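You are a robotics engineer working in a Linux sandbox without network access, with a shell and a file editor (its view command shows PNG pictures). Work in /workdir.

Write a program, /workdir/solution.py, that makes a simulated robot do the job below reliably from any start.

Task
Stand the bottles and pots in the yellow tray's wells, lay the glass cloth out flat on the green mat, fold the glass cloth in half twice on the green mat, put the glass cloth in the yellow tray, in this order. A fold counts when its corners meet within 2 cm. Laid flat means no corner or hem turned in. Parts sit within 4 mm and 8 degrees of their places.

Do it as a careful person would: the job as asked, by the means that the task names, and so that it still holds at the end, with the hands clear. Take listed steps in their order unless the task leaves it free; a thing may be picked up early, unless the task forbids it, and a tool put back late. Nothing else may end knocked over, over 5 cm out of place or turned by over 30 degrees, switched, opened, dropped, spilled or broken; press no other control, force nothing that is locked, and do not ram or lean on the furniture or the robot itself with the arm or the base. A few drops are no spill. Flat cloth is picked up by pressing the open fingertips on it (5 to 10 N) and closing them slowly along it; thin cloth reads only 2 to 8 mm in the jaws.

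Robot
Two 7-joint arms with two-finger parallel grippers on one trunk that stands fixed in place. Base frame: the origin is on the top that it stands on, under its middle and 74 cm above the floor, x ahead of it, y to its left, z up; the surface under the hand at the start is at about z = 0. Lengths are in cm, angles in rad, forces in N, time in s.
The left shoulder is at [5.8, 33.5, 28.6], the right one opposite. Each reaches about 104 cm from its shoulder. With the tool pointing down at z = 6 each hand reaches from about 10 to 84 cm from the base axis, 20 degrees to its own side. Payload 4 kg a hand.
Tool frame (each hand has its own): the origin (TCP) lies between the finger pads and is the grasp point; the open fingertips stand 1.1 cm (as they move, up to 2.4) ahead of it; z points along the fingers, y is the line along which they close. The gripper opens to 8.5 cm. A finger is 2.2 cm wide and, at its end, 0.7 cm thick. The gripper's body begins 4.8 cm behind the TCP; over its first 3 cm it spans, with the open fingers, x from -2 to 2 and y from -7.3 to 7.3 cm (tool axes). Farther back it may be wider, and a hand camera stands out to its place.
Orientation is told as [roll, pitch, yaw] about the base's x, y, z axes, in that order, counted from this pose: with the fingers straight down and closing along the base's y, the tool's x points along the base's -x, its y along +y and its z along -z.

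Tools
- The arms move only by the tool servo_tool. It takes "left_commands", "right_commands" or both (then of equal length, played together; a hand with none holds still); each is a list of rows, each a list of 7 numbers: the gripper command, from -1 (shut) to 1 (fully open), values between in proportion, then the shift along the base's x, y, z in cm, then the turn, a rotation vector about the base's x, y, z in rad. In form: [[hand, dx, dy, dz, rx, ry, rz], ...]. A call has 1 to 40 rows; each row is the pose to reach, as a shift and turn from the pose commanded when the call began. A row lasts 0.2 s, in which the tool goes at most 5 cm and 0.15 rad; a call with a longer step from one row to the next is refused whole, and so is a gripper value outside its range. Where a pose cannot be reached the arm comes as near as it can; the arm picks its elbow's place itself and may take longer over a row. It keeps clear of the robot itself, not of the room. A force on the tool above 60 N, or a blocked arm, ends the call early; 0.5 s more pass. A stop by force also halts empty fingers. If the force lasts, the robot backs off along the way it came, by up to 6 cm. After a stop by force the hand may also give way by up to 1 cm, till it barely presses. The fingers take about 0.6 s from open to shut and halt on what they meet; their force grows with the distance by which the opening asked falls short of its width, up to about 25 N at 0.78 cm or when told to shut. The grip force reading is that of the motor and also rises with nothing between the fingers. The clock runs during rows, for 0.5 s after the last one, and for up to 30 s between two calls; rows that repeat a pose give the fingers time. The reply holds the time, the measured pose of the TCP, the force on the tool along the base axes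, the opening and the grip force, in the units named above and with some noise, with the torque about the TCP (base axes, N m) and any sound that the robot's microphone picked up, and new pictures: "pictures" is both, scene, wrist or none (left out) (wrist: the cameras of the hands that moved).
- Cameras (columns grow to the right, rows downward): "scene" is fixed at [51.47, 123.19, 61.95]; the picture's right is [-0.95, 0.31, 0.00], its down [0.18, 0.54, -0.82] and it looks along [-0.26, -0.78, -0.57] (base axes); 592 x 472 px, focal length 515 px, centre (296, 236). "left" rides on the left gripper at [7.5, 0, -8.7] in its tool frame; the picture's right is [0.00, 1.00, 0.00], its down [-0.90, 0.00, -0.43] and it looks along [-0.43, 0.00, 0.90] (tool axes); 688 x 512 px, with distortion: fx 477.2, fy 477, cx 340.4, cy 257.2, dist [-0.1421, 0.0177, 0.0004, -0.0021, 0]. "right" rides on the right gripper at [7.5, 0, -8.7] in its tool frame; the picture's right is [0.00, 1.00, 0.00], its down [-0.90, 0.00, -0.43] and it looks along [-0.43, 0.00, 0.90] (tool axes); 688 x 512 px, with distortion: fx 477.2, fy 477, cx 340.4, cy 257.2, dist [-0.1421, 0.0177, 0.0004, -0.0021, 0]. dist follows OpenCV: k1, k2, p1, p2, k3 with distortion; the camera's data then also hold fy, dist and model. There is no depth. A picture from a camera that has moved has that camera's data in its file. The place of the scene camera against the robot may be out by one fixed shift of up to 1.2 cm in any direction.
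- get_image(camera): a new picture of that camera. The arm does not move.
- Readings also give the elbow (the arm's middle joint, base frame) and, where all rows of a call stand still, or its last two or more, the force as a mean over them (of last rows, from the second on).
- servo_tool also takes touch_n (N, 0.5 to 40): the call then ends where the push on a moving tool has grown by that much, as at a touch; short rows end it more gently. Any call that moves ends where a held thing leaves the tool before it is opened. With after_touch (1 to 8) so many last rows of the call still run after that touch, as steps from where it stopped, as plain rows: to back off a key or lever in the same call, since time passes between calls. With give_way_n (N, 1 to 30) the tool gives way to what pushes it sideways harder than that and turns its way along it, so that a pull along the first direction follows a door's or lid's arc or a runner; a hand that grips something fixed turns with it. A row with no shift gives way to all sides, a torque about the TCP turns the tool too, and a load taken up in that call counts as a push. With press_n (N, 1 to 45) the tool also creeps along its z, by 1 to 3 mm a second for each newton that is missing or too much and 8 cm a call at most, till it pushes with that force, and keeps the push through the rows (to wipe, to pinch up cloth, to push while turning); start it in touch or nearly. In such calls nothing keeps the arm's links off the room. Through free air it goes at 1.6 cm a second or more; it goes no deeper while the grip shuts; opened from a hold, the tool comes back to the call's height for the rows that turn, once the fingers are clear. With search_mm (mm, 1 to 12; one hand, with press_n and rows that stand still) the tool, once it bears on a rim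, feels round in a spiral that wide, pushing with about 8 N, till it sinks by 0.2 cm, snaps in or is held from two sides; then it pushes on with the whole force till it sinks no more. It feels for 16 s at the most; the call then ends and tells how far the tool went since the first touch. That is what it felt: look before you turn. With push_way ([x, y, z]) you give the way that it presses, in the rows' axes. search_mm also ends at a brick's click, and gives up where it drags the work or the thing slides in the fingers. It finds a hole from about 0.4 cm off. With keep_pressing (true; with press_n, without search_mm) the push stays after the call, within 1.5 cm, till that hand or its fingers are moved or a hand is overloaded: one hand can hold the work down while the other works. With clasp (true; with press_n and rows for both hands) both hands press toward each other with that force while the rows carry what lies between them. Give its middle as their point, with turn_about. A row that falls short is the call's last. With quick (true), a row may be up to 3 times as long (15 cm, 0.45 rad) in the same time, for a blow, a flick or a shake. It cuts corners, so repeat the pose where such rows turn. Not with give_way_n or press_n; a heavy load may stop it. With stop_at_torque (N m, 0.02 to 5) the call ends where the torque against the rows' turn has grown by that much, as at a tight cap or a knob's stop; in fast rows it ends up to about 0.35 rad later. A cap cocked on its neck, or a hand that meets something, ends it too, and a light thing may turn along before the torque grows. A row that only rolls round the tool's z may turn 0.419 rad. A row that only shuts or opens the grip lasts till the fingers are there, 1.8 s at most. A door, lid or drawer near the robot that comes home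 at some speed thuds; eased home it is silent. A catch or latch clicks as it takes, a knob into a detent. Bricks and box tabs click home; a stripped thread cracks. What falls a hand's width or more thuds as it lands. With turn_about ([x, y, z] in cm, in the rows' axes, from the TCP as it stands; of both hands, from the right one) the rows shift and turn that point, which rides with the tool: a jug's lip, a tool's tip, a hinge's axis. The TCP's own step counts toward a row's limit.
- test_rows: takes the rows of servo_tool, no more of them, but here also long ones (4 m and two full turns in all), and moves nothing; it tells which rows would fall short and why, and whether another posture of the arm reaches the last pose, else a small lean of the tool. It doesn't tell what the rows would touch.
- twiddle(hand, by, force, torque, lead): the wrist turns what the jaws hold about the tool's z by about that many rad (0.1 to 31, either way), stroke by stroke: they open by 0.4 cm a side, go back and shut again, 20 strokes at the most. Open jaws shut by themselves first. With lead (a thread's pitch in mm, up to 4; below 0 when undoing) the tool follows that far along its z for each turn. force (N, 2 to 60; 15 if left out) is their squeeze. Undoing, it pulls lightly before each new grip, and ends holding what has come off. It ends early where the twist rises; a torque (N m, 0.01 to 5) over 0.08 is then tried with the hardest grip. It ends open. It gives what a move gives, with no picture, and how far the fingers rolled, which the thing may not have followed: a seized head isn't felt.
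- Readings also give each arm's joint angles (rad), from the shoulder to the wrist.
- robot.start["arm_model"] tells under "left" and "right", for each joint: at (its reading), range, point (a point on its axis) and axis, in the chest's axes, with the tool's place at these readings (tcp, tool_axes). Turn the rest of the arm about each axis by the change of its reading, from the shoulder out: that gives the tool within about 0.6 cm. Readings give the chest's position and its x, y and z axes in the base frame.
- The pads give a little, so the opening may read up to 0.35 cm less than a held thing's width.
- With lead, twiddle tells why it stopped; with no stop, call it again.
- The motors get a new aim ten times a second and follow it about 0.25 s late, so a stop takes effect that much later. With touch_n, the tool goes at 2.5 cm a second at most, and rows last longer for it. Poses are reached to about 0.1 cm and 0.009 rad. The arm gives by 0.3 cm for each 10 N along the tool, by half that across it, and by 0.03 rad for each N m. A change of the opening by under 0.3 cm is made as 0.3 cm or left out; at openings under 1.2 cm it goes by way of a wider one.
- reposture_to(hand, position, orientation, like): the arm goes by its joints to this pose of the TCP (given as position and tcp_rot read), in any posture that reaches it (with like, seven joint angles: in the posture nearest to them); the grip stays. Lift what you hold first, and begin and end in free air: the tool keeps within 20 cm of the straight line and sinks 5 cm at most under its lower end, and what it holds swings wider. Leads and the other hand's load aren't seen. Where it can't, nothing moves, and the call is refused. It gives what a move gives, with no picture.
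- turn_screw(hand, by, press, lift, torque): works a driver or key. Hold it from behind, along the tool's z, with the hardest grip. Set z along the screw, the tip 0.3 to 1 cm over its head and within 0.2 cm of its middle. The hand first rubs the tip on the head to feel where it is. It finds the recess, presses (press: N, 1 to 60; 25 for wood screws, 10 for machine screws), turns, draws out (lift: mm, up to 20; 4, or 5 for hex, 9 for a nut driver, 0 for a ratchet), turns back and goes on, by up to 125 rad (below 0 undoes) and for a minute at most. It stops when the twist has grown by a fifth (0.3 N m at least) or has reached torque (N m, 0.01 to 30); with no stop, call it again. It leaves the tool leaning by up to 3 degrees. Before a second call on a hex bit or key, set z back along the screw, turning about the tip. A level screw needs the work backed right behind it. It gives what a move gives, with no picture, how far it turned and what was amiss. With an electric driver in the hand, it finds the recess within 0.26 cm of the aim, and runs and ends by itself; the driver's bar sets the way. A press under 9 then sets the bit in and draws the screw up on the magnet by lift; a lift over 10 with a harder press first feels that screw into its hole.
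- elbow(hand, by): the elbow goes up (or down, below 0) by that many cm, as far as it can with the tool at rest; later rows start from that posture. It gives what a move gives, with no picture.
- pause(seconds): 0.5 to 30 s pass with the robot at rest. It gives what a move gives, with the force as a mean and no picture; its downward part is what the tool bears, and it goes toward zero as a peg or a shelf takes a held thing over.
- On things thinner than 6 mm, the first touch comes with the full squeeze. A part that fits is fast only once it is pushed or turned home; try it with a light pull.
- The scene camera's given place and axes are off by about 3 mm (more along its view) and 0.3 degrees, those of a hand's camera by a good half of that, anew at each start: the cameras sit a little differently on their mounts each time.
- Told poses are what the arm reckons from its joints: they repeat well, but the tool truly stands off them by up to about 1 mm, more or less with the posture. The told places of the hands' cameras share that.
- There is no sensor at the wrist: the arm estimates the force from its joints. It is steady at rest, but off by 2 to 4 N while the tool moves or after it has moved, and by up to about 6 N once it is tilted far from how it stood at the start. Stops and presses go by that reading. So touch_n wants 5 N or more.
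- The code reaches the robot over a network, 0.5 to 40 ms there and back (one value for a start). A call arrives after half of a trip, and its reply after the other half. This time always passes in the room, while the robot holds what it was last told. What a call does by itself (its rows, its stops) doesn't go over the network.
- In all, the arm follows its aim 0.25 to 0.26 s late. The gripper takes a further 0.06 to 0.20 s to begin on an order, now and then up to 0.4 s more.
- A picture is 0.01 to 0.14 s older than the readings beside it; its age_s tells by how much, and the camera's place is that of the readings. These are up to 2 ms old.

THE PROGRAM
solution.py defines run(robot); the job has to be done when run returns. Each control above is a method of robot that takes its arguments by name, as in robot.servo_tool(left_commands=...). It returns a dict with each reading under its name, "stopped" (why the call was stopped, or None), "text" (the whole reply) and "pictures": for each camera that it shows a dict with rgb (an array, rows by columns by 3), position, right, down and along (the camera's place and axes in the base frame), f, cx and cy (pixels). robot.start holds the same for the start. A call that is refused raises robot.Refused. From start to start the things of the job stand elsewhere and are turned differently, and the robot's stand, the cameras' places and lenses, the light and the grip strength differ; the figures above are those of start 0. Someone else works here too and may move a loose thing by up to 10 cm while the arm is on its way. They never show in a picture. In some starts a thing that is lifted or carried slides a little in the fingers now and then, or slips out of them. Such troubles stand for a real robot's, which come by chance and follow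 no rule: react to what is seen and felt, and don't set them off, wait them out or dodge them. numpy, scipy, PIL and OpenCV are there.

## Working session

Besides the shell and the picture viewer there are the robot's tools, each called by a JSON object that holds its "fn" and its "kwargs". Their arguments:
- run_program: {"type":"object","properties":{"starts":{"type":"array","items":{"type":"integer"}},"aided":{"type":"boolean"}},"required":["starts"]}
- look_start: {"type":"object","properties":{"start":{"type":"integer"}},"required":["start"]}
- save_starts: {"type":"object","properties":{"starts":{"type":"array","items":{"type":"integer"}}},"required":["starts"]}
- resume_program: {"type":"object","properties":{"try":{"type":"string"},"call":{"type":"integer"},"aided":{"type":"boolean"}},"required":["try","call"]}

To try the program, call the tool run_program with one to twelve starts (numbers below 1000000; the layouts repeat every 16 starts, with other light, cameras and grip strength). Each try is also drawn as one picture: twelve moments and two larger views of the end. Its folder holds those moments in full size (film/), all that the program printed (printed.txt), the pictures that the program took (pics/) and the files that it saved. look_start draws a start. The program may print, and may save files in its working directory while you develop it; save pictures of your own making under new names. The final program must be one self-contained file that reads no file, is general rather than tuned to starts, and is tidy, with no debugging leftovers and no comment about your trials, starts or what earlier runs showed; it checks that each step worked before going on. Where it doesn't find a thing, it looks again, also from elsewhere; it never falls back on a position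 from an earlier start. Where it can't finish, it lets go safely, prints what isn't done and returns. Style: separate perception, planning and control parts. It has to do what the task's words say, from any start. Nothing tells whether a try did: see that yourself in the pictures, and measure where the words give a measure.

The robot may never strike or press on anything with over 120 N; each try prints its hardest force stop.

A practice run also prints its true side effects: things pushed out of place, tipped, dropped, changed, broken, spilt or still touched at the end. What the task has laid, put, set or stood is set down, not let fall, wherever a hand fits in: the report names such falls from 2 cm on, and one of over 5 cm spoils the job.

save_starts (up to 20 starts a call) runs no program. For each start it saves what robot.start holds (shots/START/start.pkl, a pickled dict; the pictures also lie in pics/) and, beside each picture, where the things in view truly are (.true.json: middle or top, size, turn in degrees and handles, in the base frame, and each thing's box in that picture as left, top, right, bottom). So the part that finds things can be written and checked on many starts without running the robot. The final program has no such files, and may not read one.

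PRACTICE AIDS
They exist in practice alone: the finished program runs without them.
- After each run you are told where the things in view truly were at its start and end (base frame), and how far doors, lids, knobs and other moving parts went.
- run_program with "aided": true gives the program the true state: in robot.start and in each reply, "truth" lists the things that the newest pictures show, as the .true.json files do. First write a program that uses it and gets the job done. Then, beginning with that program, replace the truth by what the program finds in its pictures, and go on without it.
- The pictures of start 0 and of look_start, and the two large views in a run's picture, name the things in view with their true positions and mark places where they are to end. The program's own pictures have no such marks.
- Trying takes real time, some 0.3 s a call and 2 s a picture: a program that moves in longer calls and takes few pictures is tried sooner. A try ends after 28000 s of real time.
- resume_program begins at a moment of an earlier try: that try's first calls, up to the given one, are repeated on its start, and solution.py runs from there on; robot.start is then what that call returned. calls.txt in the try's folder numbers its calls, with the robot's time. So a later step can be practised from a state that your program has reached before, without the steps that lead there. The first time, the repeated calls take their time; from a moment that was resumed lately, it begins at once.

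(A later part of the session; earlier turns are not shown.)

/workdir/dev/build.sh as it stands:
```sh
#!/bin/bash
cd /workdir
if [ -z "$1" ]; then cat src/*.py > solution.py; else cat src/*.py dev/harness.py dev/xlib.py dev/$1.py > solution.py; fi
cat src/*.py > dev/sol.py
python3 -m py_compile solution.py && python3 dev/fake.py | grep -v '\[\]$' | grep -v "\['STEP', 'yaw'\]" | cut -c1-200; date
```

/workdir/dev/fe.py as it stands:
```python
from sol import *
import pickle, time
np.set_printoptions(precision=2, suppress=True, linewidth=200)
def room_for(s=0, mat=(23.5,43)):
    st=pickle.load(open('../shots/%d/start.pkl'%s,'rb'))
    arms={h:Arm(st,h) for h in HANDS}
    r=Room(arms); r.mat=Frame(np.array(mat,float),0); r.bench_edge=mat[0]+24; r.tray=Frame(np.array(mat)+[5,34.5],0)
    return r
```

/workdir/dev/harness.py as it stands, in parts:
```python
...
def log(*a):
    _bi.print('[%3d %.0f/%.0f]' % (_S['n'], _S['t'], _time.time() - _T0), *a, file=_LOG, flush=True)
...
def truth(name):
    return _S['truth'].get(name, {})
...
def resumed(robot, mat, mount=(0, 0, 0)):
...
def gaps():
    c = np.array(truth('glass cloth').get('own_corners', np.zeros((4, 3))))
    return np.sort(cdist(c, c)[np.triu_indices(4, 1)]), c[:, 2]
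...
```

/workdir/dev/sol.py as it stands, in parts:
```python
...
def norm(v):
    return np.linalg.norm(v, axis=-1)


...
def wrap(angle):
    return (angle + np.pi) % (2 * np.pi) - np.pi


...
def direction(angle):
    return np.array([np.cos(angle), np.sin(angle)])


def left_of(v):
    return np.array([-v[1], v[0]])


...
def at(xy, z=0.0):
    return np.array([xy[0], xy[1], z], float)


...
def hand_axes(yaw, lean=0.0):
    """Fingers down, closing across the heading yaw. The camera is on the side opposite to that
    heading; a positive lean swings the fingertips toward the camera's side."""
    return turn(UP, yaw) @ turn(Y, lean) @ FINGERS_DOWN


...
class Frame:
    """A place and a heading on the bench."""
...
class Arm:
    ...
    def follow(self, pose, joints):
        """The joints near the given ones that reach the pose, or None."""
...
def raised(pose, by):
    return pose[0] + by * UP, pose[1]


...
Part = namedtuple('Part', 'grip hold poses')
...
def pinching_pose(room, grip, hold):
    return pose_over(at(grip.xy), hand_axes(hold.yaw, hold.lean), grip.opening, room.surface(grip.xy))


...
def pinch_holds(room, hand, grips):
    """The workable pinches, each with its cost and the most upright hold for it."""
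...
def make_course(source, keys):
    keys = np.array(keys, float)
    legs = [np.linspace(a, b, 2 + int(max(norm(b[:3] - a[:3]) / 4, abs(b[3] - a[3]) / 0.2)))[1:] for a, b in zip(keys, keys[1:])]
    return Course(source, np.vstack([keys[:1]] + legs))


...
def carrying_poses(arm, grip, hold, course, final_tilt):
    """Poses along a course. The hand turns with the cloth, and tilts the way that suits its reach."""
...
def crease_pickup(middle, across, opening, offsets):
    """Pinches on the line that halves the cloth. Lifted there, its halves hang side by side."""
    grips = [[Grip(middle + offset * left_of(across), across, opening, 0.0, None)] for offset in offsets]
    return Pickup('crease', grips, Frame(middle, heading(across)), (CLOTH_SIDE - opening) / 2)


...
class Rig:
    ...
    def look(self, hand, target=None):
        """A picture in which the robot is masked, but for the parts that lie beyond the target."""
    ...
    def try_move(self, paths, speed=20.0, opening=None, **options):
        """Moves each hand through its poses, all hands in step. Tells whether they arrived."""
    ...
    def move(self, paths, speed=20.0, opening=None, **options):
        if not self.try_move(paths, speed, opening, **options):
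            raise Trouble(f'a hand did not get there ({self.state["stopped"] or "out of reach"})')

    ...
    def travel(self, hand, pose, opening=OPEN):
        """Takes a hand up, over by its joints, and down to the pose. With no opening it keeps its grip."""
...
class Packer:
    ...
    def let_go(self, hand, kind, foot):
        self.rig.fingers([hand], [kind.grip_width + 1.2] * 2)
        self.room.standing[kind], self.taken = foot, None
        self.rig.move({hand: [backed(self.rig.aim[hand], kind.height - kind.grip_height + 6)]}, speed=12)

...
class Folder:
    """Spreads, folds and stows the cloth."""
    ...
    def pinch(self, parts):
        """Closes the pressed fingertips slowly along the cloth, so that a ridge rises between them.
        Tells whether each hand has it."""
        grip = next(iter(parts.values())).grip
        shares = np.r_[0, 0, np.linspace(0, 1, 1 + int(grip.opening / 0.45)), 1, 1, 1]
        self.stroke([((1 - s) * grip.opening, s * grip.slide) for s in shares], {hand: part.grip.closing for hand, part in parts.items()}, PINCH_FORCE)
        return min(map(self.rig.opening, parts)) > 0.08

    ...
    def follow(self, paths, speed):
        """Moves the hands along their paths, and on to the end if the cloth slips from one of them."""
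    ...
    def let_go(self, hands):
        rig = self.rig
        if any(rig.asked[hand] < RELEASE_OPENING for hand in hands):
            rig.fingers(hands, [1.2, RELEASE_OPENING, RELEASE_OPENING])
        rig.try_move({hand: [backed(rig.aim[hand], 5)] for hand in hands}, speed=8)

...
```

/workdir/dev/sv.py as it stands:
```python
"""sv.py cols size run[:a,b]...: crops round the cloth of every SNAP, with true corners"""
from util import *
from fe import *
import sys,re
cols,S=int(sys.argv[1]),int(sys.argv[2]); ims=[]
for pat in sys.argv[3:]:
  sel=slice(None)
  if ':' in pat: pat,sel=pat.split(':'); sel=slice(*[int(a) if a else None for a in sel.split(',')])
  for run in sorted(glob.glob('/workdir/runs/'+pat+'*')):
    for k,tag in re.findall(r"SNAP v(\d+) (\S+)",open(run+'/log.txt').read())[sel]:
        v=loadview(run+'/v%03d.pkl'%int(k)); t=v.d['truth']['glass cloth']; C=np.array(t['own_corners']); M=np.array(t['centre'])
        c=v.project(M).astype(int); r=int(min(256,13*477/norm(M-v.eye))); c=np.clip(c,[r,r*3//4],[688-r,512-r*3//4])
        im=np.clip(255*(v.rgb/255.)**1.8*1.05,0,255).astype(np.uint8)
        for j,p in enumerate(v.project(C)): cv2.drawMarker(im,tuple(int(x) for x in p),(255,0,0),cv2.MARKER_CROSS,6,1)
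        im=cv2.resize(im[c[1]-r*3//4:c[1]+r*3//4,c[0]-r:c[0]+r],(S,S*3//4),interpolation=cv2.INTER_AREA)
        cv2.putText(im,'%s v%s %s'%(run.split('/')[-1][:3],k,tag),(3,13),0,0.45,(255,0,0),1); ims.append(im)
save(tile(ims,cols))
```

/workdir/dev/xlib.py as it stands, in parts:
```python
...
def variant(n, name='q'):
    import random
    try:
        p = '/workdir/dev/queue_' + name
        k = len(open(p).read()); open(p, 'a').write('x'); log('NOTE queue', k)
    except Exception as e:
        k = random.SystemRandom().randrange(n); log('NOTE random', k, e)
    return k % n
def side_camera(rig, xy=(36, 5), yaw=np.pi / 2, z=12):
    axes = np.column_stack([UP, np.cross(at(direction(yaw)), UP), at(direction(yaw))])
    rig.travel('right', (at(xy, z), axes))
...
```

View /tmp/m.png

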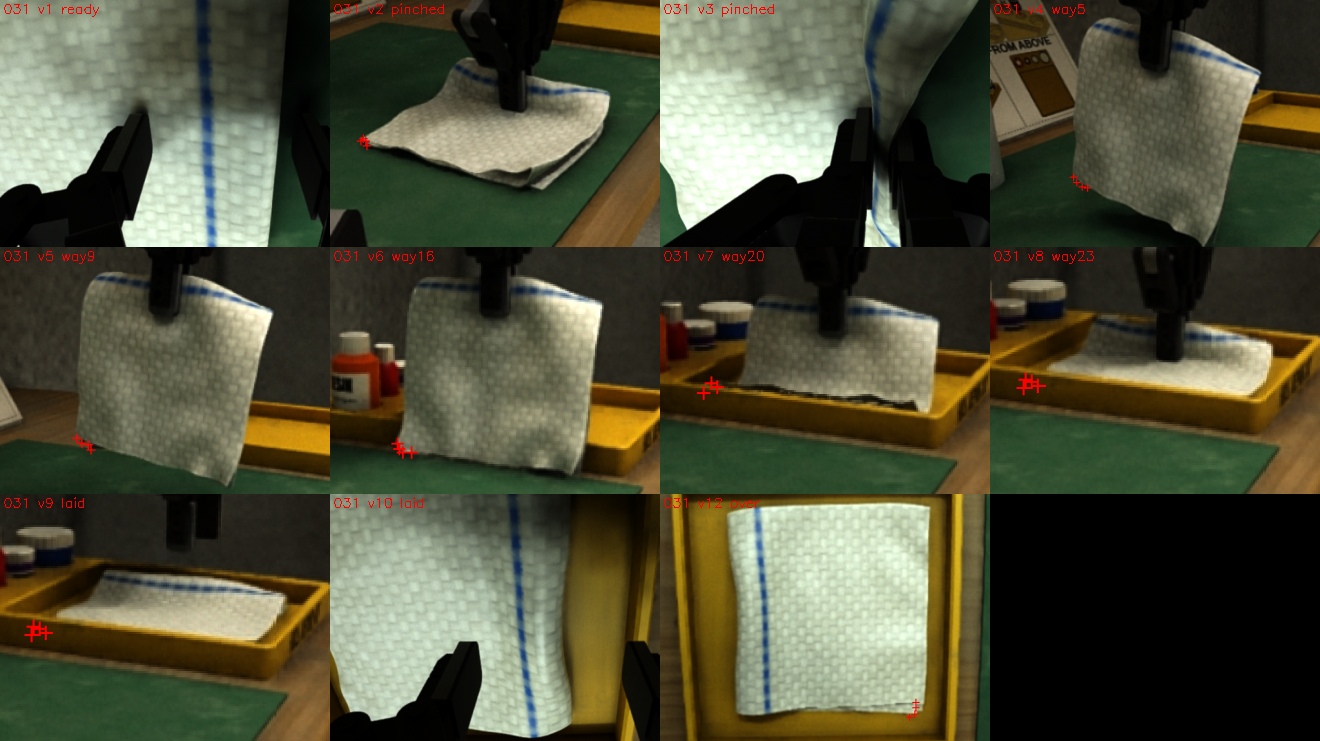

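```bash
cd /workdir; cat >> dev/xlib.py <<'E'
def tb(rig, tag, T, hand='right'):
    rig.look(hand); c = np.array(truth('glass cloth')['own_corners']); B = [i for i in range(4) if i not in T]
    log('SNAP', 'v%d' % _S['k'], tag, 'gap %.1f' % gaps()[0][-1], 'T-B', c[T].mean(0) - c[B].mean(0), 'pairs %.1f %.1f' % (norm(c[T[0]] - c[T[1]]), norm(c[B[0]] - c[B[1]])), ' '.join('(%.1f,%.1f,%.1f)' % tuple(p) for p in c))
E
cat > dev/x8.py <<'E'
def run(robot):
    try: strip_tests(robot)
    except Exception: log(_tb.format_exc())
def strip_tests(robot):
    scout = resumed(robot, (23.5, 43), (-0.2, 0.17, -0.3)); f = Folder(scout); rig, room = f.rig, f.room
    k = variant(4); offset, skew, opening = ((-0.7, 0.0, 8.0), (-0.7, 0.04, 8.0), (-0.7, 0.0, 5.5), (-0.7, -0.04, 8.4))[k]
    frame = Frame(np.array([33.33, 38.86]), 0.021); f.folds = 1
    side_camera(rig)
    across = -direction(frame.yaw + np.pi / 2 + skew)
    pickup = crease_pickup(frame.origin, across, opening, [offset * np.sign(left_of(across)[0])])
    _, grip, hold = next(pinch_holds(room, 'left', pickup.grips[0])); parts = {'left': Part(grip, hold, [])}; down = pinching_pose(room, grip, hold)
    rig.travel('left', raised(down, 4), grip.opening); rig.try_move({'left': [raised(down, 0.6)]}, speed=5, touch_n=8); f.pinch(parts)
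    drop, goal, src = pickup.drop, Frame(np.array([34, 48.]), -np.pi / 2), pickup.source
    ahead, swing, high = direction(goal.yaw), wrap(goal.yaw - src.yaw), drop + 3
    descents = {'usual': [(drop + 9, high), (drop + 8, high - 1.5), (drop, drop - 1.5), (drop - 4, drop - 4.5), (3, 3), (0, 0.9)],
                'short': [(drop + 3, high), (drop + 2, drop + 0.5), (drop - 1, drop - 1.5), (drop - 4, drop - 4.5), (3, 3), (0, 0.9)],
                'flat': [(drop + 12, high), (drop + 11, drop + 0.5), (drop + 6, drop - 3), (drop, drop - 7), (5, 3), (0, 0.9)]}
    first = True
    for name in ('usual', 'short', 'flat', 'usual') if k == 0 else ('usual', 'flat'):
        lift = [(*src.origin, 0, 0), (*src.origin, 3, 0), (*src.origin, high, 0)] if first else [(*goal.origin, 1, swing), (*(goal.origin + 2 * ahead), 8, swing), (*(goal.origin + 9 * ahead), high, swing)]
        course = make_course(src, lift + [(*(goal.origin + w * ahead), z, swing) for w, z in descents[name]]); first = False
        poses = carrying_poses(room.arms['left'], grip, hold, course, 0.5 * ahead)
        top = int(np.argmax(course.steps[1:, 2])) + 2
        f.follow({'left': poses[:top]}, 9); tb(rig, name + '-hang', [0, 1]); f.follow({'left': poses[top:]}, 9); tb(rig, name, [0, 1])
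    f.let_go(['left']); tb(rig, 'laid', [0, 1]); rig.move({'left': [(np.array([34, 44, 18.]), hand_axes(np.pi, 0.1))]}, opening=8.5); tb(rig, 'over', [0, 1], 'left')
E
: > dev/queue_q; dev/build.sh x8
```

```text
unused: ['do_cloth', 'filmed', 'scene']
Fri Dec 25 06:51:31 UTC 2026
```

{"fn": "resume_program", "kwargs": {"try": "027_start6", "call": 329, "aided": true}}

```text
start 6: the program ran to its end; ended at 723 s after 31 calls; force stops 0; side effects: none; picture: runs/032_start6/film.png
truly, at the start (base frame, cm): resin bottle middle [7.4, 14.0, 4.1], turned 112.0 degrees; hardener bottle middle [6.4, 67.8, 3.3], turned 112.0 degrees; pigment pot middle [17.8, 3.7, 2.1], turned 85.0 degrees; gel coat pot middle [1.9, 78.7, 2.4], turned -9.0 degrees; glass cloth middle [33.0, 5.2, 1.7], its own corners [[26.0, 0.7, 1.6], [27.7, 9.6, 0.1], [26.6, 16.2, 1.0], [47.1, -1.3, 0.1]], 34% lying open; green mat top [23.5, 43.0, 0.3], turned -90.0 degrees; yellow tray top [32.1, 77.5, 0.4], turned -90.0 degrees; shackle pack middle [28.5, -15.0, 0.8], turned 5.0 degrees; brown mailer right inner wall middle [32.0, -26.6, 0.2], turned to 0.0 degrees (shut 90.0, open 0.0)
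truly, at the end (base frame, cm): resin bottle middle [17.7, 69.6, 4.5], turned -98.0 degrees; hardener bottle middle [17.7, 74.5, 3.7], turned 97.0 degrees; pigment pot middle [17.6, 79.0, 2.5], turned -125.0 degrees; gel coat pot middle [17.7, 84.9, 2.8], turned -24.0 degrees; glass cloth middle [34.2, 43.0, 0.9], its own corners [[29.4, 33.3, 0.4], [31.5, 34.6, 1.3], [26.5, 36.4, 0.4], [26.9, 35.8, 0.9]], 26% lying open; green mat top [23.5, 43.0, 0.3], turned -90.0 degrees; yellow tray top [32.1, 77.5, 0.4], turned -90.0 degrees; shackle pack middle [28.5, -15.0, 0.8], turned 5.0 degrees; brown mailer right inner wall middle [32.0, -26.6, 0.2], turned to 0.0 degrees (shut 90.0, open 0.0); yellow tray middle [28.5, 77.5, 1.2], turned 90.0 degrees; brown mailer right outer wall middle [32.0, -33.5, 0.2], turned to -0.0 degrees (shut 90.0, open 0.0); brown mailer right front ear middle [40.4, -34.6, 0.2], turned to -0.0 degrees (shut 90.0, open 0.0); brown mailer right back ear middle [23.6, -34.6, 0.2], turned to 0.0 degrees (shut 90.0, open 0.0)
truly, parts that move: brown mailer right inner wall turns from 90 (shut) to 0 (open) degrees: 0 at the start, 0 to 0 on the way, 0 at the end; brown mailer front wall turns from 90 (shut) to 0 (open) degrees: 0 at the start, 0 to 0 on the way, 0 at the end; brown mailer right front ear turns from 90 (shut) to 0 (open) degrees: -0 at the start, -0 to -0 on the way, -0 at the end; brown mailer left front ear turns from 90 (shut) to 0 (open) degrees: -0 at the start, -0 to -0 on the way, -0 at the end; brown mailer right outer wall turns from 90 (shut) to 0 (open) degrees: -0 at the start, -0 to -0 on the way, -0 at the end; brown mailer back wall turns from 90 (shut) to 0 (open) degrees: -0 at the start, -0 to -0 on the way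, -0 at the end; brown mailer left outer wall turns from 90 (shut) to 0 (open) degrees: -0 at the start, -0 to -0 on the way, -0 at the end; brown mailer right wall top turns from 90 (shut) to 0 (open) degrees: 0 at the start, 0 to 0 on the way, 0 at the end
```

{"fn": "resume_program", "kwargs": {"try": "027_start6", "call": 329, "aided": true}}

```text
start 6: the program ran to its end; ended at 707 s after 23 calls; force stops 0; side effects: none; picture: runs/033_start6/film.png
truly, at the start (base frame, cm): resin bottle middle [7.4, 14.0, 4.1], turned 112.0 degrees; hardener bottle middle [6.4, 67.8, 3.3], turned 112.0 degrees; pigment pot middle [17.8, 3.7, 2.1], turned 85.0 degrees; gel coat pot middle [1.9, 78.7, 2.4], turned -9.0 degrees; glass cloth middle [33.0, 5.2, 1.7], its own corners [[26.0, 0.7, 1.6], [27.7, 9.6, 0.1], [26.6, 16.2, 1.0], [47.1, -1.3, 0.1]], 34% lying open; green mat top [23.5, 43.0, 0.3], turned -90.0 degrees; yellow tray top [32.1, 77.5, 0.4], turned -90.0 degrees; shackle pack middle [28.5, -15.0, 0.8], turned 5.0 degrees; brown mailer right inner wall middle [32.0, -26.6, 0.2], turned to 0.0 degrees (shut 90.0, open 0.0)
truly, at the end (base frame, cm): resin bottle middle [17.7, 69.6, 4.5], turned -98.0 degrees; hardener bottle middle [17.7, 74.5, 3.7], turned 97.0 degrees; pigment pot middle [17.6, 79.0, 2.5], turned -125.0 degrees; gel coat pot middle [17.7, 84.9, 2.8], turned -24.0 degrees; glass cloth middle [33.6, 42.9, 0.9], its own corners [[24.8, 35.4, 0.4], [26.1, 35.7, 0.8], [26.8, 39.1, 0.4], [27.6, 35.2, 0.4]], 27% lying open; green mat top [23.5, 43.0, 0.3], turned -90.0 degrees; yellow tray top [32.1, 77.5, 0.4], turned -90.0 degrees; shackle pack middle [28.5, -15.0, 0.8], turned 5.0 degrees; brown mailer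 right inner wall middle [32.0, -26.6, 0.2], turned to 0.0 degrees (shut 90.0, open 0.0); yellow tray middle [28.5, 77.5, 1.2], turned 90.0 degrees; brown mailer right outer wall middle [32.0, -33.5, 0.2], turned to -0.0 degrees (shut 90.0, open 0.0); brown mailer right front ear middle [40.4, -34.6, 0.2], turned to -0.0 degrees (shut 90.0, open 0.0); brown mailer right back ear middle [23.6, -34.6, 0.2], turned to 0.0 degrees (shut 90.0, open 0.0)
truly, parts that move: brown mailer right inner wall turns from 90 (shut) to 0 (open) degrees: 0 at the start, 0 to 0 on the way, 0 at the end; brown mailer front wall turns from 90 (shut) to 0 (open) degrees: 0 at the start, 0 to 0 on the way, 0 at the end; brown mailer right front ear turns from 90 (shut) to 0 (open) degrees: -0 at the start, -0 to -0 on the way, -0 at the end; brown mailer left front ear turns from 90 (shut) to 0 (open) degrees: -0 at the start, -0 to -0 on the way, -0 at the end; brown mailer right outer wall turns from 90 (shut) to 0 (open) degrees: -0 at the start, -0 to -0 on the way, -0 at the end; brown mailer back wall turns from 90 (shut) to 0 (open) degrees: -0 at the start, -0 to -0 on the way, -0 at the end; brown mailer left outer wall turns from 90 (shut) to 0 (open) degrees: -0 at the start, -0 to -0 on the way, -0 at the end; brown mailer right wall top turns from 90 (shut) to 0 (open) degrees: 0 at the start, 0 to 0 on the way, 0 at the end
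```

{"fn": "resume_program", "kwargs": {"try": "027_start6", "call": 329, "aided": true}}

```text
start 6: the program ran to its end; ended at 704 s after 23 calls; force stops 0; side effects: none; picture: runs/034_start6/film.png
truly, at the start (base frame, cm): resin bottle middle [7.4, 14.0, 4.1], turned 112.0 degrees; hardener bottle middle [6.4, 67.8, 3.3], turned 112.0 degrees; pigment pot middle [17.8, 3.7, 2.1], turned 85.0 degrees; gel coat pot middle [1.9, 78.7, 2.4], turned -9.0 degrees; glass cloth middle [33.0, 5.2, 1.7], its own corners [[26.0, 0.7, 1.6], [27.7, 9.6, 0.1], [26.6, 16.2, 1.0], [47.1, -1.3, 0.1]], 34% lying open; green mat top [23.5, 43.0, 0.3], turned -90.0 degrees; yellow tray top [32.1, 77.5, 0.4], turned -90.0 degrees; shackle pack middle [28.5, -15.0, 0.8], turned 5.0 degrees; brown mailer right inner wall middle [32.0, -26.6, 0.2], turned to 0.0 degrees (shut 90.0, open 0.0)
truly, at the end (base frame, cm): resin bottle middle [17.7, 69.6, 4.5], turned -98.0 degrees; hardener bottle middle [17.7, 74.5, 3.7], turned 97.0 degrees; pigment pot middle [17.6, 79.0, 2.5], turned -125.0 degrees; gel coat pot middle [17.7, 84.9, 2.8], turned -24.0 degrees; glass cloth middle [33.9, 41.4, 0.9], its own corners [[27.4, 33.2, 0.4], [27.3, 33.6, 0.8], [26.2, 37.8, 0.4], [28.0, 33.3, 0.4]], 26% lying open; green mat top [23.5, 43.0, 0.3], turned -90.0 degrees; yellow tray top [32.1, 77.5, 0.4], turned -90.0 degrees; shackle pack middle [28.5, -15.0, 0.8], turned 5.0 degrees; brown mailer right inner wall middle [32.0, -26.6, 0.2], turned to 0.0 degrees (shut 90.0, open 0.0); yellow tray middle [28.5, 77.5, 1.2], turned 90.0 degrees; brown mailer right outer wall middle [32.0, -33.5, 0.2], turned to -0.0 degrees (shut 90.0, open 0.0); brown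 mailer right front ear middle [40.4, -34.6, 0.2], turned to -0.0 degrees (shut 90.0, open 0.0); brown mailer right back ear middle [23.6, -34.6, 0.2], turned to 0.0 degrees (shut 90.0, open 0.0)
truly, parts that move: brown mailer right inner wall turns from 90 (shut) to 0 (open) degrees: 0 at the start, 0 to 0 on the way, 0 at the end; brown mailer front wall turns from 90 (shut) to 0 (open) degrees: 0 at the start, 0 to 0 on the way, 0 at the end; brown mailer right front ear turns from 90 (shut) to 0 (open) degrees: -0 at the start, -0 to -0 on the way, -0 at the end; brown mailer left front ear turns from 90 (shut) to 0 (open) degrees: -0 at the start, -0 to -0 on the way, -0 at the end; brown mailer right outer wall turns from 90 (shut) to 0 (open) degrees: -0 at the start, -0 to -0 on the way, -0 at the end; brown mailer back wall turns from 90 (shut) to 0 (open) degrees: -0 at the start, -0 to -0 on the way, -0 at the end; brown mailer left outer wall turns from 90 (shut) to 0 (open) degrees: -0 at the start, -0 to -0 on the way, -0 at the end; brown mailer right wall top turns from 90 (shut) to 0 (open) degrees: 0 at the start, 0 to 0 on the way, 0 at the end
```

```bash
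cd /workdir; for r in runs/03[234]*; do echo $r; cut -d']' -f2- $r/log.txt | cut -c1-200; done; cd dev; python3 sv.py 4 330 032:-2, 033:-2, 034:-2, 032:0,1 034:0,1
```

```text
runs/032_start6
 BEGUN
 NOTE queue 0
 PINCH [0.4]
 SNAP v1 usual-hang gap 5.5 T-B [ 2.8  -1.35 -0.55] pairs 3.7 1.9 (27.4,34.6,0.9) (29.2,31.8,2.6) (25.1,35.4,2.5) (25.9,33.7,2.1)
 SNAP v2 usual gap 5.8 T-B [ 3.05 -1.3   0.15] pairs 4.3 1.0 (27.9,34.8,0.4) (32.2,34.8,0.9) (26.7,36.5,0.4) (27.3,35.7,0.6)
 SNAP v3 short-hang gap 5.3 T-B [ 2.75 -1.15 -0.65] pairs 5.2 0.7 (27.9,36.3,0.9) (29.9,31.9,2.8) (25.9,35.4,2.7) (26.4,35.1,2.3)
 SNAP v4 short gap 7.0 T-B [ 3.85 -1.9   0.1 ] pairs 5.1 0.8 (27.6,34.8,0.4) (32.7,34.7,1.0) (26.1,36.9,0.4) (26.5,36.4,0.8)
 SNAP v5 flat-hang gap 5.1 T-B [ 2.75 -0.8  -0.9 ] pairs 5.1 0.9 (27.8,35.3,0.7) (29.9,31.1,2.6) (25.8,34.2,2.8) (26.4,33.8,2.3)
 SNAP v6 flat gap 6.1 T-B [ 4.15 -1.8   0.1 ] pairs 3.2 0.7 (29.8,33.8,0.4) (32.8,34.6,1.1) (27.0,36.2,0.4) (27.3,35.8,0.9)
 SNAP v7 usual-hang gap 4.1 T-B [ 2.7 -0.2 -1.1] pairs 3.9 0.8 (28.2,34.9,0.4) (29.5,31.9,2.6) (25.9,33.8,2.8) (26.4,33.4,2.4)
 SNAP v8 usual gap 5.7 T-B [ 3.9 -2.1  0.2] pairs 2.9 0.9 (29.4,33.4,0.4) (31.9,34.6,1.2) (26.5,36.4,0.4) (27.0,35.8,0.8)
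 SNAP v9 laid gap 5.4 T-B [ 3.75 -2.15  0.2 ] pairs 2.6 0.9 (29.4,33.3,0.4) (31.5,34.6,1.3) (26.5,36.4,0.4) (26.9,35.8,0.9)
 SNAP v10 over gap 5.4 T-B [ 3.75 -2.15  0.2 ] pairs 2.6 0.9 (29.4,33.3,0.4) (31.5,34.6,1.3) (26.5,36.4,0.4) (26.9,35.8,0.9)
runs/033_start6
 BEGUN
 NOTE queue 1
 PINCH [0.36]
 SNAP v1 usual-hang gap 7.4 T-B [-0.05 -4.45  1.9 ] pairs 3.4 2.7 (24.0,31.9,4.0) (26.0,29.3,4.8) (24.6,36.3,2.7) (25.5,33.8,2.3)
 SNAP v2 usual gap 2.4 T-B [-1.8  0.9  0.1] pairs 0.9 0.6 (24.9,36.4,0.4) (25.2,37.2,0.6) (26.6,36.1,0.4) (27.1,35.7,0.4)
 SNAP v3 flat-hang gap 5.4 T-B [-0.9 -2.5  1.5] pairs 3.8 1.9 (24.1,35.0,3.9) (24.8,31.3,4.7) (25.0,36.5,3.1) (25.7,34.8,2.5)
 SNAP v4 flat gap 4.1 T-B [-1.8  -1.5   0.15] pairs 1.3 4.0 (24.8,35.5,0.4) (26.0,35.8,0.7) (26.8,39.1,0.4) (27.6,35.2,0.4)
 SNAP v5 laid gap 4.2 T-B [-1.75 -1.6   0.2 ] pairs 1.4 4.0 (24.8,35.4,0.4) (26.1,35.7,0.8) (26.8,39.1,0.4) (27.6,35.2,0.4)
 SNAP v6 over gap 4.2 T-B [-1.75 -1.6   0.2 ] pairs 1.4 4.0 (24.8,35.4,0.4) (26.1,35.7,0.8) (26.8,39.1,0.4) (27.6,35.2,0.4)
runs/034_start6
 BEGUN
 NOTE queue 2
 PINCH [0.44]
 SNAP v1 usual-hang gap 3.7 T-B [ 1.15 -1.55 -0.4 ] pairs 2.1 2.7 (25.8,35.2,1.3) (25.2,33.5,2.3) (23.5,36.7,2.9) (25.2,35.1,1.5)
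 SNAP v2 usual gap 2.5 T-B [ 0.7  -0.8   0.15] pairs 0.4 2.5 (26.8,33.6,0.4) (26.9,33.8,0.7) (25.3,35.4,0.4) (27.0,33.6,0.4)
 SNAP v3 flat-hang gap 3.3 T-B [ 0.9  -1.5  -0.25] pairs 2.3 3.0 (26.5,35.6,1.4) (25.7,33.6,2.3) (24.1,36.4,3.1) (26.3,35.8,1.1)
 SNAP v4 flat gap 4.8 T-B [ 0.25 -2.1   0.2 ] pairs 0.6 4.8 (27.4,33.3,0.4) (27.3,33.7,0.8) (26.2,37.8,0.4) (28.0,33.4,0.4)
 SNAP v5 laid gap 4.8 T-B [ 0.25 -2.15  0.2 ] pairs 0.6 4.8 (27.4,33.2,0.4) (27.3,33.6,0.8) (26.2,37.8,0.4) (28.0,33.3,0.4)
 SNAP v6 over gap 4.8 T-B [ 0.25 -2.15  0.2 ] pairs 0.6 4.8 (27.4,33.2,0.4) (27.3,33.6,0.8) (26.2,37.8,0.4) (28.0,33.3,0.4)
```

View /tmp/m.png

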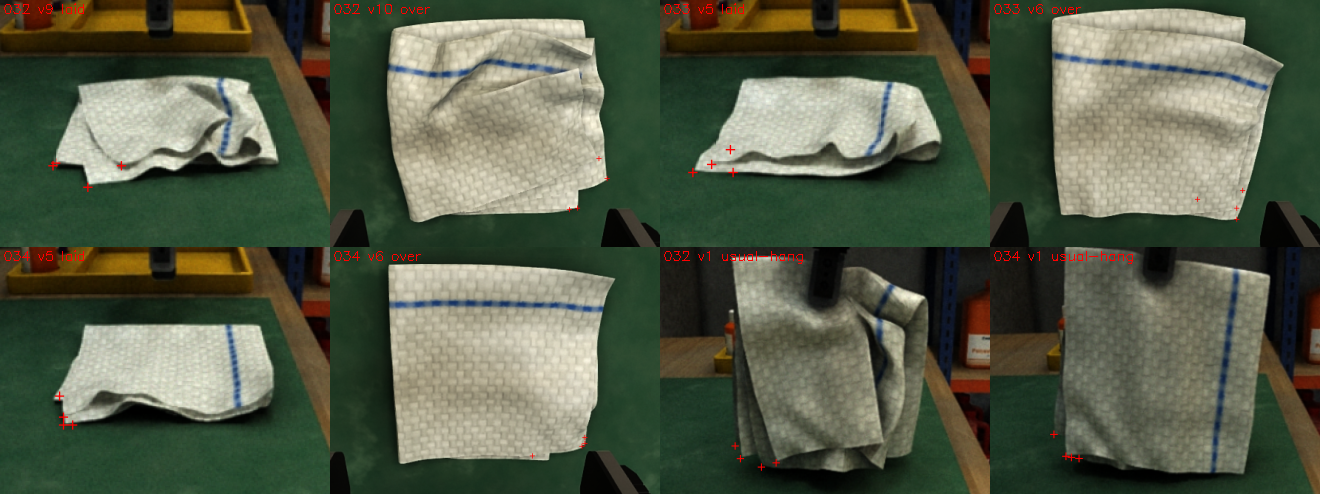

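```bash
cd /workdir; cat > dev/x8.py <<'E'
def run(robot):
    try: strip_tests(robot)
    except Exception: log(_tb.format_exc())
def strip_tests(robot):
    scout = resumed(robot, (23.5, 43), (-0.2, 0.17, -0.3)); f = Folder(scout); rig, room = f.rig, f.room
    k = variant(2); offset, opening, names = ((-0.7, 5.5, ('edge', 'edge', 'step', 'gentle')), (-0.7, 4.4, ('step', 'gentle', 'edge')))[k]
    frame = Frame(np.array([33.33, 38.86]), 0.021); f.folds = 1
    side_camera(rig)
    across = -direction(frame.yaw + np.pi / 2)
    pickup = crease_pickup(frame.origin, across, opening, [offset * np.sign(left_of(across)[0])])
    _, grip, hold = next(pinch_holds(room, 'left', pickup.grips[0])); parts = {'left': Part(grip, hold, [])}; down = pinching_pose(room, grip, hold)
    rig.travel('left', raised(down, 4), grip.opening); rig.try_move({'left': [raised(down, 0.6)]}, speed=5, touch_n=8); f.pinch(parts)
    drop, src = pickup.drop, pickup.source; high = drop + 4
    last = (*src.origin, 0, 0)
    for name in names:
        if name == 'edge':
            goal = Frame(np.array([29.5, 54.]), 0.0); way = 47.5 - 29.5
            descent = [(way + 5, high), (way + 5, 6), (way - 2, 5), (4, 4), (0, 0.9)]; tilt = 0.2
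        else:
            goal = Frame(np.array([34, 40. if name == 'step' else 54.]), -np.pi / 2); tilt = 0.5
            descent = [(drop + 14, high), (drop + 13, drop + 1.0), (drop + 6, drop - 0.5), (drop, drop - 1.5), (drop - 4, drop - 4.5), (3, 3), (0, 0.9)]
        ahead, swing = direction(goal.yaw), wrap(goal.yaw - src.yaw)
        lift = [last, (*last[:2], 3, last[3]), (*last[:2], high, last[3])]
        course = make_course(src, lift + [(*(goal.origin + w * ahead), z, swing) for w, z in descent]); last = (*goal.origin, 1, swing)
        poses = carrying_poses(room.arms['left'], grip, hold, course, tilt * ahead)
        top = int(np.flatnonzero(course.steps[1:, 2] > high - 0.1)[-1]) + 1
        f.follow({'left': poses[:top]}, 9); tb(rig, name + '-hang', [0, 1]); f.follow({'left': poses[top:]}, 9); tb(rig, name, [0, 1])
    f.let_go(['left']); tb(rig, 'laid', [0, 1]); rig.move({'left': [(at(goal.origin + 8 * ahead, 18.), rig.aim['left'][1])]}, opening=8.5); tb(rig, 'over', [0, 1], 'left')
E
: > dev/queue_q; dev/build.sh x8
```

```text
unused: ['do_cloth', 'filmed', 'scene']
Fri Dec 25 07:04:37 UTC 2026
```

{"fn": "resume_program", "kwargs": {"try": "027_start6", "call": 329, "aided": true}}

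```text
start 6: the program ran to its end; ended at 736 s after 32 calls; force stops 0; side effects: none; picture: runs/035_start6/film.png
truly, at the start (base frame, cm): resin bottle middle [7.4, 14.0, 4.1], turned 112.0 degrees; hardener bottle middle [6.4, 67.8, 3.3], turned 112.0 degrees; pigment pot middle [17.8, 3.7, 2.1], turned 85.0 degrees; gel coat pot middle [1.9, 78.7, 2.4], turned -9.0 degrees; glass cloth middle [33.0, 5.2, 1.7], its own corners [[26.0, 0.7, 1.6], [27.7, 9.6, 0.1], [26.6, 16.2, 1.0], [47.1, -1.3, 0.1]], 34% lying open; green mat top [23.5, 43.0, 0.3], turned -90.0 degrees; yellow tray top [32.1, 77.5, 0.4], turned -90.0 degrees; shackle pack middle [28.5, -15.0, 0.8], turned 5.0 degrees; brown mailer right inner wall middle [32.0, -26.6, 0.2], turned to 0.0 degrees (shut 90.0, open 0.0)
truly, at the end (base frame, cm): resin bottle middle [17.7, 69.6, 4.5], turned -98.0 degrees; hardener bottle middle [17.7, 74.5, 3.7], turned 97.0 degrees; pigment pot middle [17.6, 79.0, 2.5], turned -125.0 degrees; gel coat pot middle [17.7, 84.9, 2.8], turned -24.0 degrees; glass cloth middle [33.8, 47.4, 0.8], its own corners [[26.6, 39.6, 0.4], [26.6, 40.2, 0.8], [25.4, 41.3, 0.4], [26.6, 39.6, 0.4]], 26% lying open; green mat top [23.5, 43.0, 0.3], turned -90.0 degrees; yellow tray top [32.1, 77.5, 0.4], turned -90.0 degrees; shackle pack middle [28.5, -15.0, 0.8], turned 5.0 degrees; brown mailer right inner wall middle [32.0, -26.6, 0.2], turned to 0.0 degrees (shut 90.0, open 0.0); yellow tray middle [28.5, 77.5, 1.2], turned 90.0 degrees; brown mailer right outer wall middle [32.0, -33.5, 0.2], turned to -0.0 degrees (shut 90.0, open 0.0); brown mailer right front ear middle [40.4, -34.6, 0.2], turned to -0.0 degrees (shut 90.0, open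 0.0); brown mailer right back ear middle [23.6, -34.6, 0.2], turned to 0.0 degrees (shut 90.0, open 0.0)
truly, parts that move: brown mailer right inner wall turns from 90 (shut) to 0 (open) degrees: 0 at the start, 0 to 0 on the way, 0 at the end; brown mailer front wall turns from 90 (shut) to 0 (open) degrees: 0 at the start, 0 to 0 on the way, 0 at the end; brown mailer right front ear turns from 90 (shut) to 0 (open) degrees: -0 at the start, -0 to -0 on the way, -0 at the end; brown mailer left front ear turns from 90 (shut) to 0 (open) degrees: -0 at the start, -0 to -0 on the way, -0 at the end; brown mailer right outer wall turns from 90 (shut) to 0 (open) degrees: -0 at the start, -0 to -0 on the way, -0 at the end; brown mailer back wall turns from 90 (shut) to 0 (open) degrees: -0 at the start, -0 to -0 on the way, -0 at the end; brown mailer left outer wall turns from 90 (shut) to 0 (open) degrees: -0 at the start, -0 to -0 on the way, -0 at the end; brown mailer right wall top turns from 90 (shut) to 0 (open) degrees: 0 at the start, 0 to 0 on the way, 0 at the end
```

{"fn": "resume_program", "kwargs": {"try": "027_start6", "call": 329, "aided": true}}

```text
start 6: the program ran to its end; ended at 719 s after 27 calls; force stops 0; side effects: none; picture: runs/036_start6/film.png
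truly, at the start (base frame, cm): resin bottle middle [7.4, 14.0, 4.1], turned 112.0 degrees; hardener bottle middle [6.4, 67.8, 3.3], turned 112.0 degrees; pigment pot middle [17.8, 3.7, 2.1], turned 85.0 degrees; gel coat pot middle [1.9, 78.7, 2.4], turned -9.0 degrees; glass cloth middle [33.0, 5.2, 1.7], its own corners [[26.0, 0.7, 1.6], [27.7, 9.6, 0.1], [26.6, 16.2, 1.0], [47.1, -1.3, 0.1]], 34% lying open; green mat top [23.5, 43.0, 0.3], turned -90.0 degrees; yellow tray top [32.1, 77.5, 0.4], turned -90.0 degrees; shackle pack middle [28.5, -15.0, 0.8], turned 5.0 degrees; brown mailer right inner wall middle [32.0, -26.6, 0.2], turned to 0.0 degrees (shut 90.0, open 0.0)
truly, at the end (base frame, cm): resin bottle middle [17.7, 69.6, 4.5], turned -98.0 degrees; hardener bottle middle [17.7, 74.5, 3.7], turned 97.0 degrees; pigment pot middle [17.6, 79.0, 2.5], turned -125.0 degrees; gel coat pot middle [17.7, 84.9, 2.8], turned -24.0 degrees; glass cloth middle [40.5, 54.0, 0.7], its own corners [[51.2, 46.4, -4.8], [42.2, 44.9, 0.6], [42.2, 44.2, 0.4], [52.7, 64.2, -3.9]], 39% lying open; green mat top [23.5, 43.0, 0.3], turned -90.0 degrees; yellow tray top [32.1, 77.5, 0.4], turned -90.0 degrees; shackle pack middle [28.5, -15.0, 0.8], turned 5.0 degrees; yellow tray middle [28.5, 77.5, 1.2], turned 90.0 degrees; brown mailer right inner wall middle [32.0, -26.6, 0.2], turned to 0.0 degrees (shut 90.0, open 0.0); brown mailer right outer wall middle [32.0, -33.5, 0.2], turned to -0.0 degrees (shut 90.0, open 0.0); brown mailer right front ear middle [40.4, -34.6, 0.2], turned to -0.0 degrees (shut 90.0, open 0.0); brown mailer right back ear middle [23.6, -34.6, 0.2], turned to 0.0 degrees (shut 90.0, open 0.0)
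truly, parts that move: brown mailer right inner wall turns from 90 (shut) to 0 (open) degrees: 0 at the start, 0 to 0 on the way, 0 at the end; brown mailer front wall turns from 90 (shut) to 0 (open) degrees: 0 at the start, 0 to 0 on the way, 0 at the end; brown mailer right front ear turns from 90 (shut) to 0 (open) degrees: -0 at the start, -0 to -0 on the way, -0 at the end; brown mailer left front ear turns from 90 (shut) to 0 (open) degrees: -0 at the start, -0 to -0 on the way, -0 at the end; brown mailer right outer wall turns from 90 (shut) to 0 (open) degrees: -0 at the start, -0 to -0 on the way, -0 at the end; brown mailer back wall turns from 90 (shut) to 0 (open) degrees: -0 at the start, -0 to -0 on the way, -0 at the end; brown mailer left outer wall turns from 90 (shut) to 0 (open) degrees: -0 at the start, -0 to -0 on the way, -0 at the end; brown mailer right wall top turns from 90 (shut) to 0 (open) degrees: 0 at the start, 0 to 0 on the way, 0 at the end
```

```bash
cd /workdir; for r in runs/03[56]*; do echo $r; cut -d']' -f2- $r/log.txt | cut -c1-200; done; cd dev; python3 sv.py 5 270 035 036
```

```text
runs/035_start6
 BEGUN
 NOTE queue 0
 PINCH [0.44]
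 SNAP v1 edge-hang gap 3.4 T-B [1.55 1.15 0.1 ] pairs 2.0 1.7 (52.8,48.6,1.5) (54.6,48.6,2.3) (51.6,46.9,2.2) (52.7,48.0,1.4)
 SNAP v2 edge gap 1.5 T-B [0.4  0.6  0.25] pairs 0.5 1.4 (43.5,46.1,0.5) (43.2,46.4,0.8) (42.4,45.2,0.4) (43.5,46.1,0.4)
 SNAP v3 edge-hang gap 2.3 T-B [1.05 0.8  0.15] pairs 1.7 1.6 (52.9,48.6,1.4) (54.3,48.2,2.2) (52.3,47.0,2.1) (52.8,48.2,1.2)
 SNAP v4 edge gap 1.5 T-B [0.4  0.5  0.15] pairs 0.5 1.4 (43.6,46.1,0.4) (43.4,46.5,0.7) (42.5,45.4,0.4) (43.7,46.2,0.4)
 SNAP v5 step-hang gap 2.8 T-B [ 0.55 -1.4  -0.05] pairs 1.8 2.0 (27.2,15.0,2.1) (26.5,13.6,3.0) (25.8,16.3,3.2) (26.8,15.1,2.0)
 SNAP v6 step gap 1.7 T-B [ 0.6  -0.5   0.25] pairs 0.7 1.6 (26.5,25.8,0.4) (26.6,26.3,0.9) (25.5,27.2,0.4) (26.4,25.9,0.4)
 SNAP v7 gentle-hang gap 2.7 T-B [ 0.95 -1.35 -0.1 ] pairs 1.4 2.1 (26.1,26.8,2.4) (25.6,26.0,3.5) (24.5,28.5,3.7) (25.3,27.0,2.4)
 SNAP v8 gentle gap 2.1 T-B [ 0.6  -0.55  0.2 ] pairs 0.8 2.0 (26.6,39.6,0.4) (26.6,40.3,0.8) (25.4,41.3,0.4) (26.6,39.7,0.4)
 SNAP v9 laid gap 2.1 T-B [ 0.6  -0.55  0.2 ] pairs 0.7 2.1 (26.6,39.6,0.4) (26.6,40.2,0.8) (25.4,41.3,0.4) (26.6,39.6,0.4)
 SNAP v10 over gap 2.1 T-B [ 0.6  -0.55  0.2 ] pairs 0.7 2.1 (26.6,39.6,0.4) (26.6,40.2,0.8) (25.4,41.3,0.4) (26.6,39.6,0.4)
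runs/036_start6
 BEGUN
 NOTE queue 1
 PINCH [0.32]
 SNAP v1 step-hang gap 25.4 T-B [ -2.55 -15.2   -1.7 ] pairs 9.2 16.7 (31.9,2.7,0.1) (27.6,10.4,2.7) (26.8,16.1,5.8) (37.8,27.4,0.4)
 SNAP v2 step gap 20.3 T-B [ -3.3  -11.6   -0.15] pairs 11.6 16.0 (28.2,15.7,0.1) (25.3,26.9,0.4) (22.4,35.2,0.4) (37.7,30.6,0.4)
 SNAP v3 gentle-hang gap 18.8 T-B [-5.75 -8.7  -1.95] pairs 7.3 14.5 (26.0,20.7,0.5) (27.6,27.4,2.8) (26.3,31.0,6.8) (38.8,34.5,0.4)
 SNAP v4 gentle gap 20.1 T-B [ -1.75 -10.65   0.  ] pairs 11.0 17.4 (28.7,29.5,0.6) (26.1,40.2,0.4) (20.8,48.0,0.6) (37.5,43.0,0.4)
 SNAP v5 edge-hang gap 16.6 T-B [ 2.15 -5.8  -0.5 ] pairs 10.6 16.6 (59.7,51.3,-7.1) (55.1,49.4,2.3) (54.7,49.1,2.4) (55.8,63.2,-6.2)
 SNAP v6 edge gap 23.0 T-B [-0.3  -8.65  0.1 ] pairs 10.7 23.0 (51.7,46.3,-4.2) (42.2,45.0,0.6) (42.1,44.3,0.4) (52.4,64.3,-4.2)
 SNAP v7 laid gap 23.0 T-B [-0.75 -8.55 -0.35] pairs 10.6 23.0 (51.2,46.4,-4.8) (42.2,44.9,0.6) (42.2,44.2,0.4) (52.7,64.2,-3.9)
 SNAP v8 over gap 23.0 T-B [-0.75 -8.55 -0.35] pairs 10.6 23.0 (51.2,46.4,-4.8) (42.2,44.9,0.6) (42.2,44.2,0.4) (52.7,64.2,-3.9)
```

View /tmp/m.png

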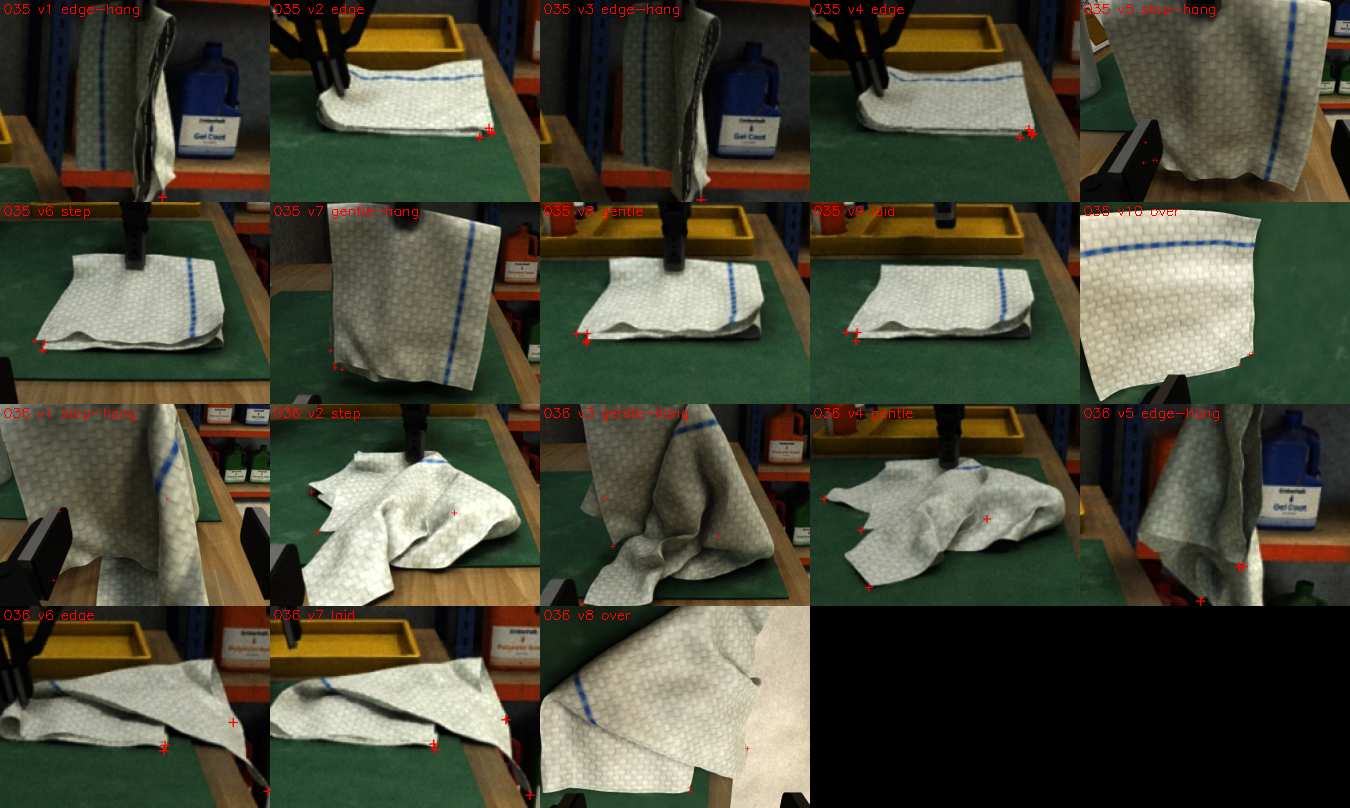

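```bash
cd /workdir; for r in runs/0{14,25,26,27}_*; do n=$(grep -c "PINCH" $r/log.txt); echo "$r pinches $n"; grep -i -B1 "left the tool\|slid \|slip" $r/log.txt | grep -v "^--" | cut -c1-230; done
```

```text
runs/014_start0 pinches 0
runs/014_start1 pinches 0
runs/014_start3 pinches 0
runs/014_start4 pinches 0
[209 458/957] pinch (right, ([41.68  9.81], [-0.61  0.79], [0.7  0.71]), (3.06, 0.00)) -> None (0.16, array([40.23, 11.79,  2.69]), [-2.1, -1.8, 7.4])
[210 458/960]   . servo_tool stopped in row 3 (left hand): the held thing left the tool; the commanded pose is now the measu stopped in row 3 (left hand): the held thing left the tool; the commanded pose is now the measured one [2
runs/014_start5 pinches 0
runs/014_start6 pinches 0
runs/014_start8 pinches 0
runs/014_start9 pinches 0
runs/025_start0 pinches 0
runs/025_start1 pinches 0
runs/025_start10 pinches 0
runs/025_start15 pinches 0
runs/025_start2 pinches 0
runs/025_start4 pinches 0
runs/025_start6 pinches 0
runs/025_start8 pinches 0
runs/026_start0 pinches 4
runs/026_start1 pinches 10
runs/026_start10 pinches 10
runs/026_start2 pinches 9
runs/026_start8 pinches 10
[186 375/542] PINCH [0.15, 0.19]
[187 382/558]   . servo_tool stopped in row 33 (right hand): the held thing left the tool; the commanded pose is now the mea stopped in row 33 (right hand): the held thing left the tool; the commanded pose is now the measured one 
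[248 529/789] look_closely () -> [0. 0.] v42
[252 542/819]   . servo_tool stopped in row 3 (right hand): the held thing left the tool; the commanded pose is now the meas stopped in row 3 (right hand): the held thing left the tool; the commanded pose is now the measured one [
[252 542/819] PINCH [0.25, 0.09]
[254 545/823] TROUBLE a hand did not get there (stopped in row 3 (right hand): the held thing left the tool; the commanded pose is now the measured one); looking again
runs/027_start0 pinches 10
runs/027_start1 pinches 11
[ 32 65/74] take (left, resin bottle, (1.84, 0.00), 7.20) -> None (4.13, array([14.73,  6.61,  5.29]), [([14.7, 6.7, 4.1], 0)])
[ 34 74/84]   . servo_tool stopped in row 36 (left hand): the held thing left the tool; the commanded pose is now the meas stopped in row 36 (left hand): the held thing left the tool; the commanded pose is now the measured one [18
[ 34 74/84] TROUBLE a hand did not get there (stopped in row 36 (left hand): the held thing left the tool; the commanded pose is now the measured one); looking again
[207 405/597] PINCH [0.16, 0.23]
[210 418/656]   . servo_tool stopped in row 11 (left hand): the held thing left the tool; the commanded pose is now the meas stopped in row 11 (left hand): the held thing left the tool; the commanded pose is now the measured one [
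[232 460/782] PINCH [0.2, 0.16]
[234 468/809]   . servo_tool stopped in row 30 (left hand): the held thing left the tool; the commanded pose is now the meas stopped in row 30 (left hand): the held thing left the tool; the commanded pose is now the measured one [
runs/027_start10 pinches 12
[220 437/572] PINCH [0.16, 0.26]
[223 451/638]   . servo_tool stopped in row 19 (right hand): the held thing left the tool; the commanded pose is now the mea stopped in row 19 (right hand): the held thing left the tool; the commanded pose is now the measured one 
runs/027_start15 pinches 11
[282 576/1014] PINCH [0.12, 0.21]
[283 577/1017]   . servo_tool stopped in row 2 (right hand): the held thing left the tool; the commanded pose is now the meas stopped in row 2 (right hand): the held thing left the tool; the commanded pose is now the measured one 
[286 582/1030] TROUBLE the cloth slid out of the fingers; looking again
runs/027_start2 pinches 7
runs/027_start4 pinches 12
[265 546/1001] PINCH [0.52, 0.64]
[266 548/1005]   . servo_tool stopped in row 2 (left hand): the held thing left the tool; the commanded pose is now the measu stopped in row 2 (left hand): the held thing left the tool; the commanded pose is now the measured one [
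[269 554/1023] TROUBLE the cloth slid out of the fingers; looking again
runs/027_start6 pinches 12
[155 300/397] PINCH [0.16, 0.32]
[159 308/422] TROUBLE the cloth slid out of the fingers; looking again
[181 342/464]   . servo_tool stopped in row 2 (right hand): the force on the tool passed its limit at 60 N (the readings are  [27.88, 34.14, 3.14] [28.62, 3.14, 2.59]
[184 348/481] TROUBLE the cloth slid out of the fingers; looking again
runs/027_start8 pinches 9
[174 348/484] PINCH [0.09, 0.09]
[176 350/489]   . servo_tool stopped in row 1 (left hand): the held thing left the tool; the commanded pose is now the measu stopped in row 1 (left hand): the held thing left the tool; the commanded pose is now the measured one [3
[178 354/500] TROUBLE the cloth slid out of the fingers; looking again
```

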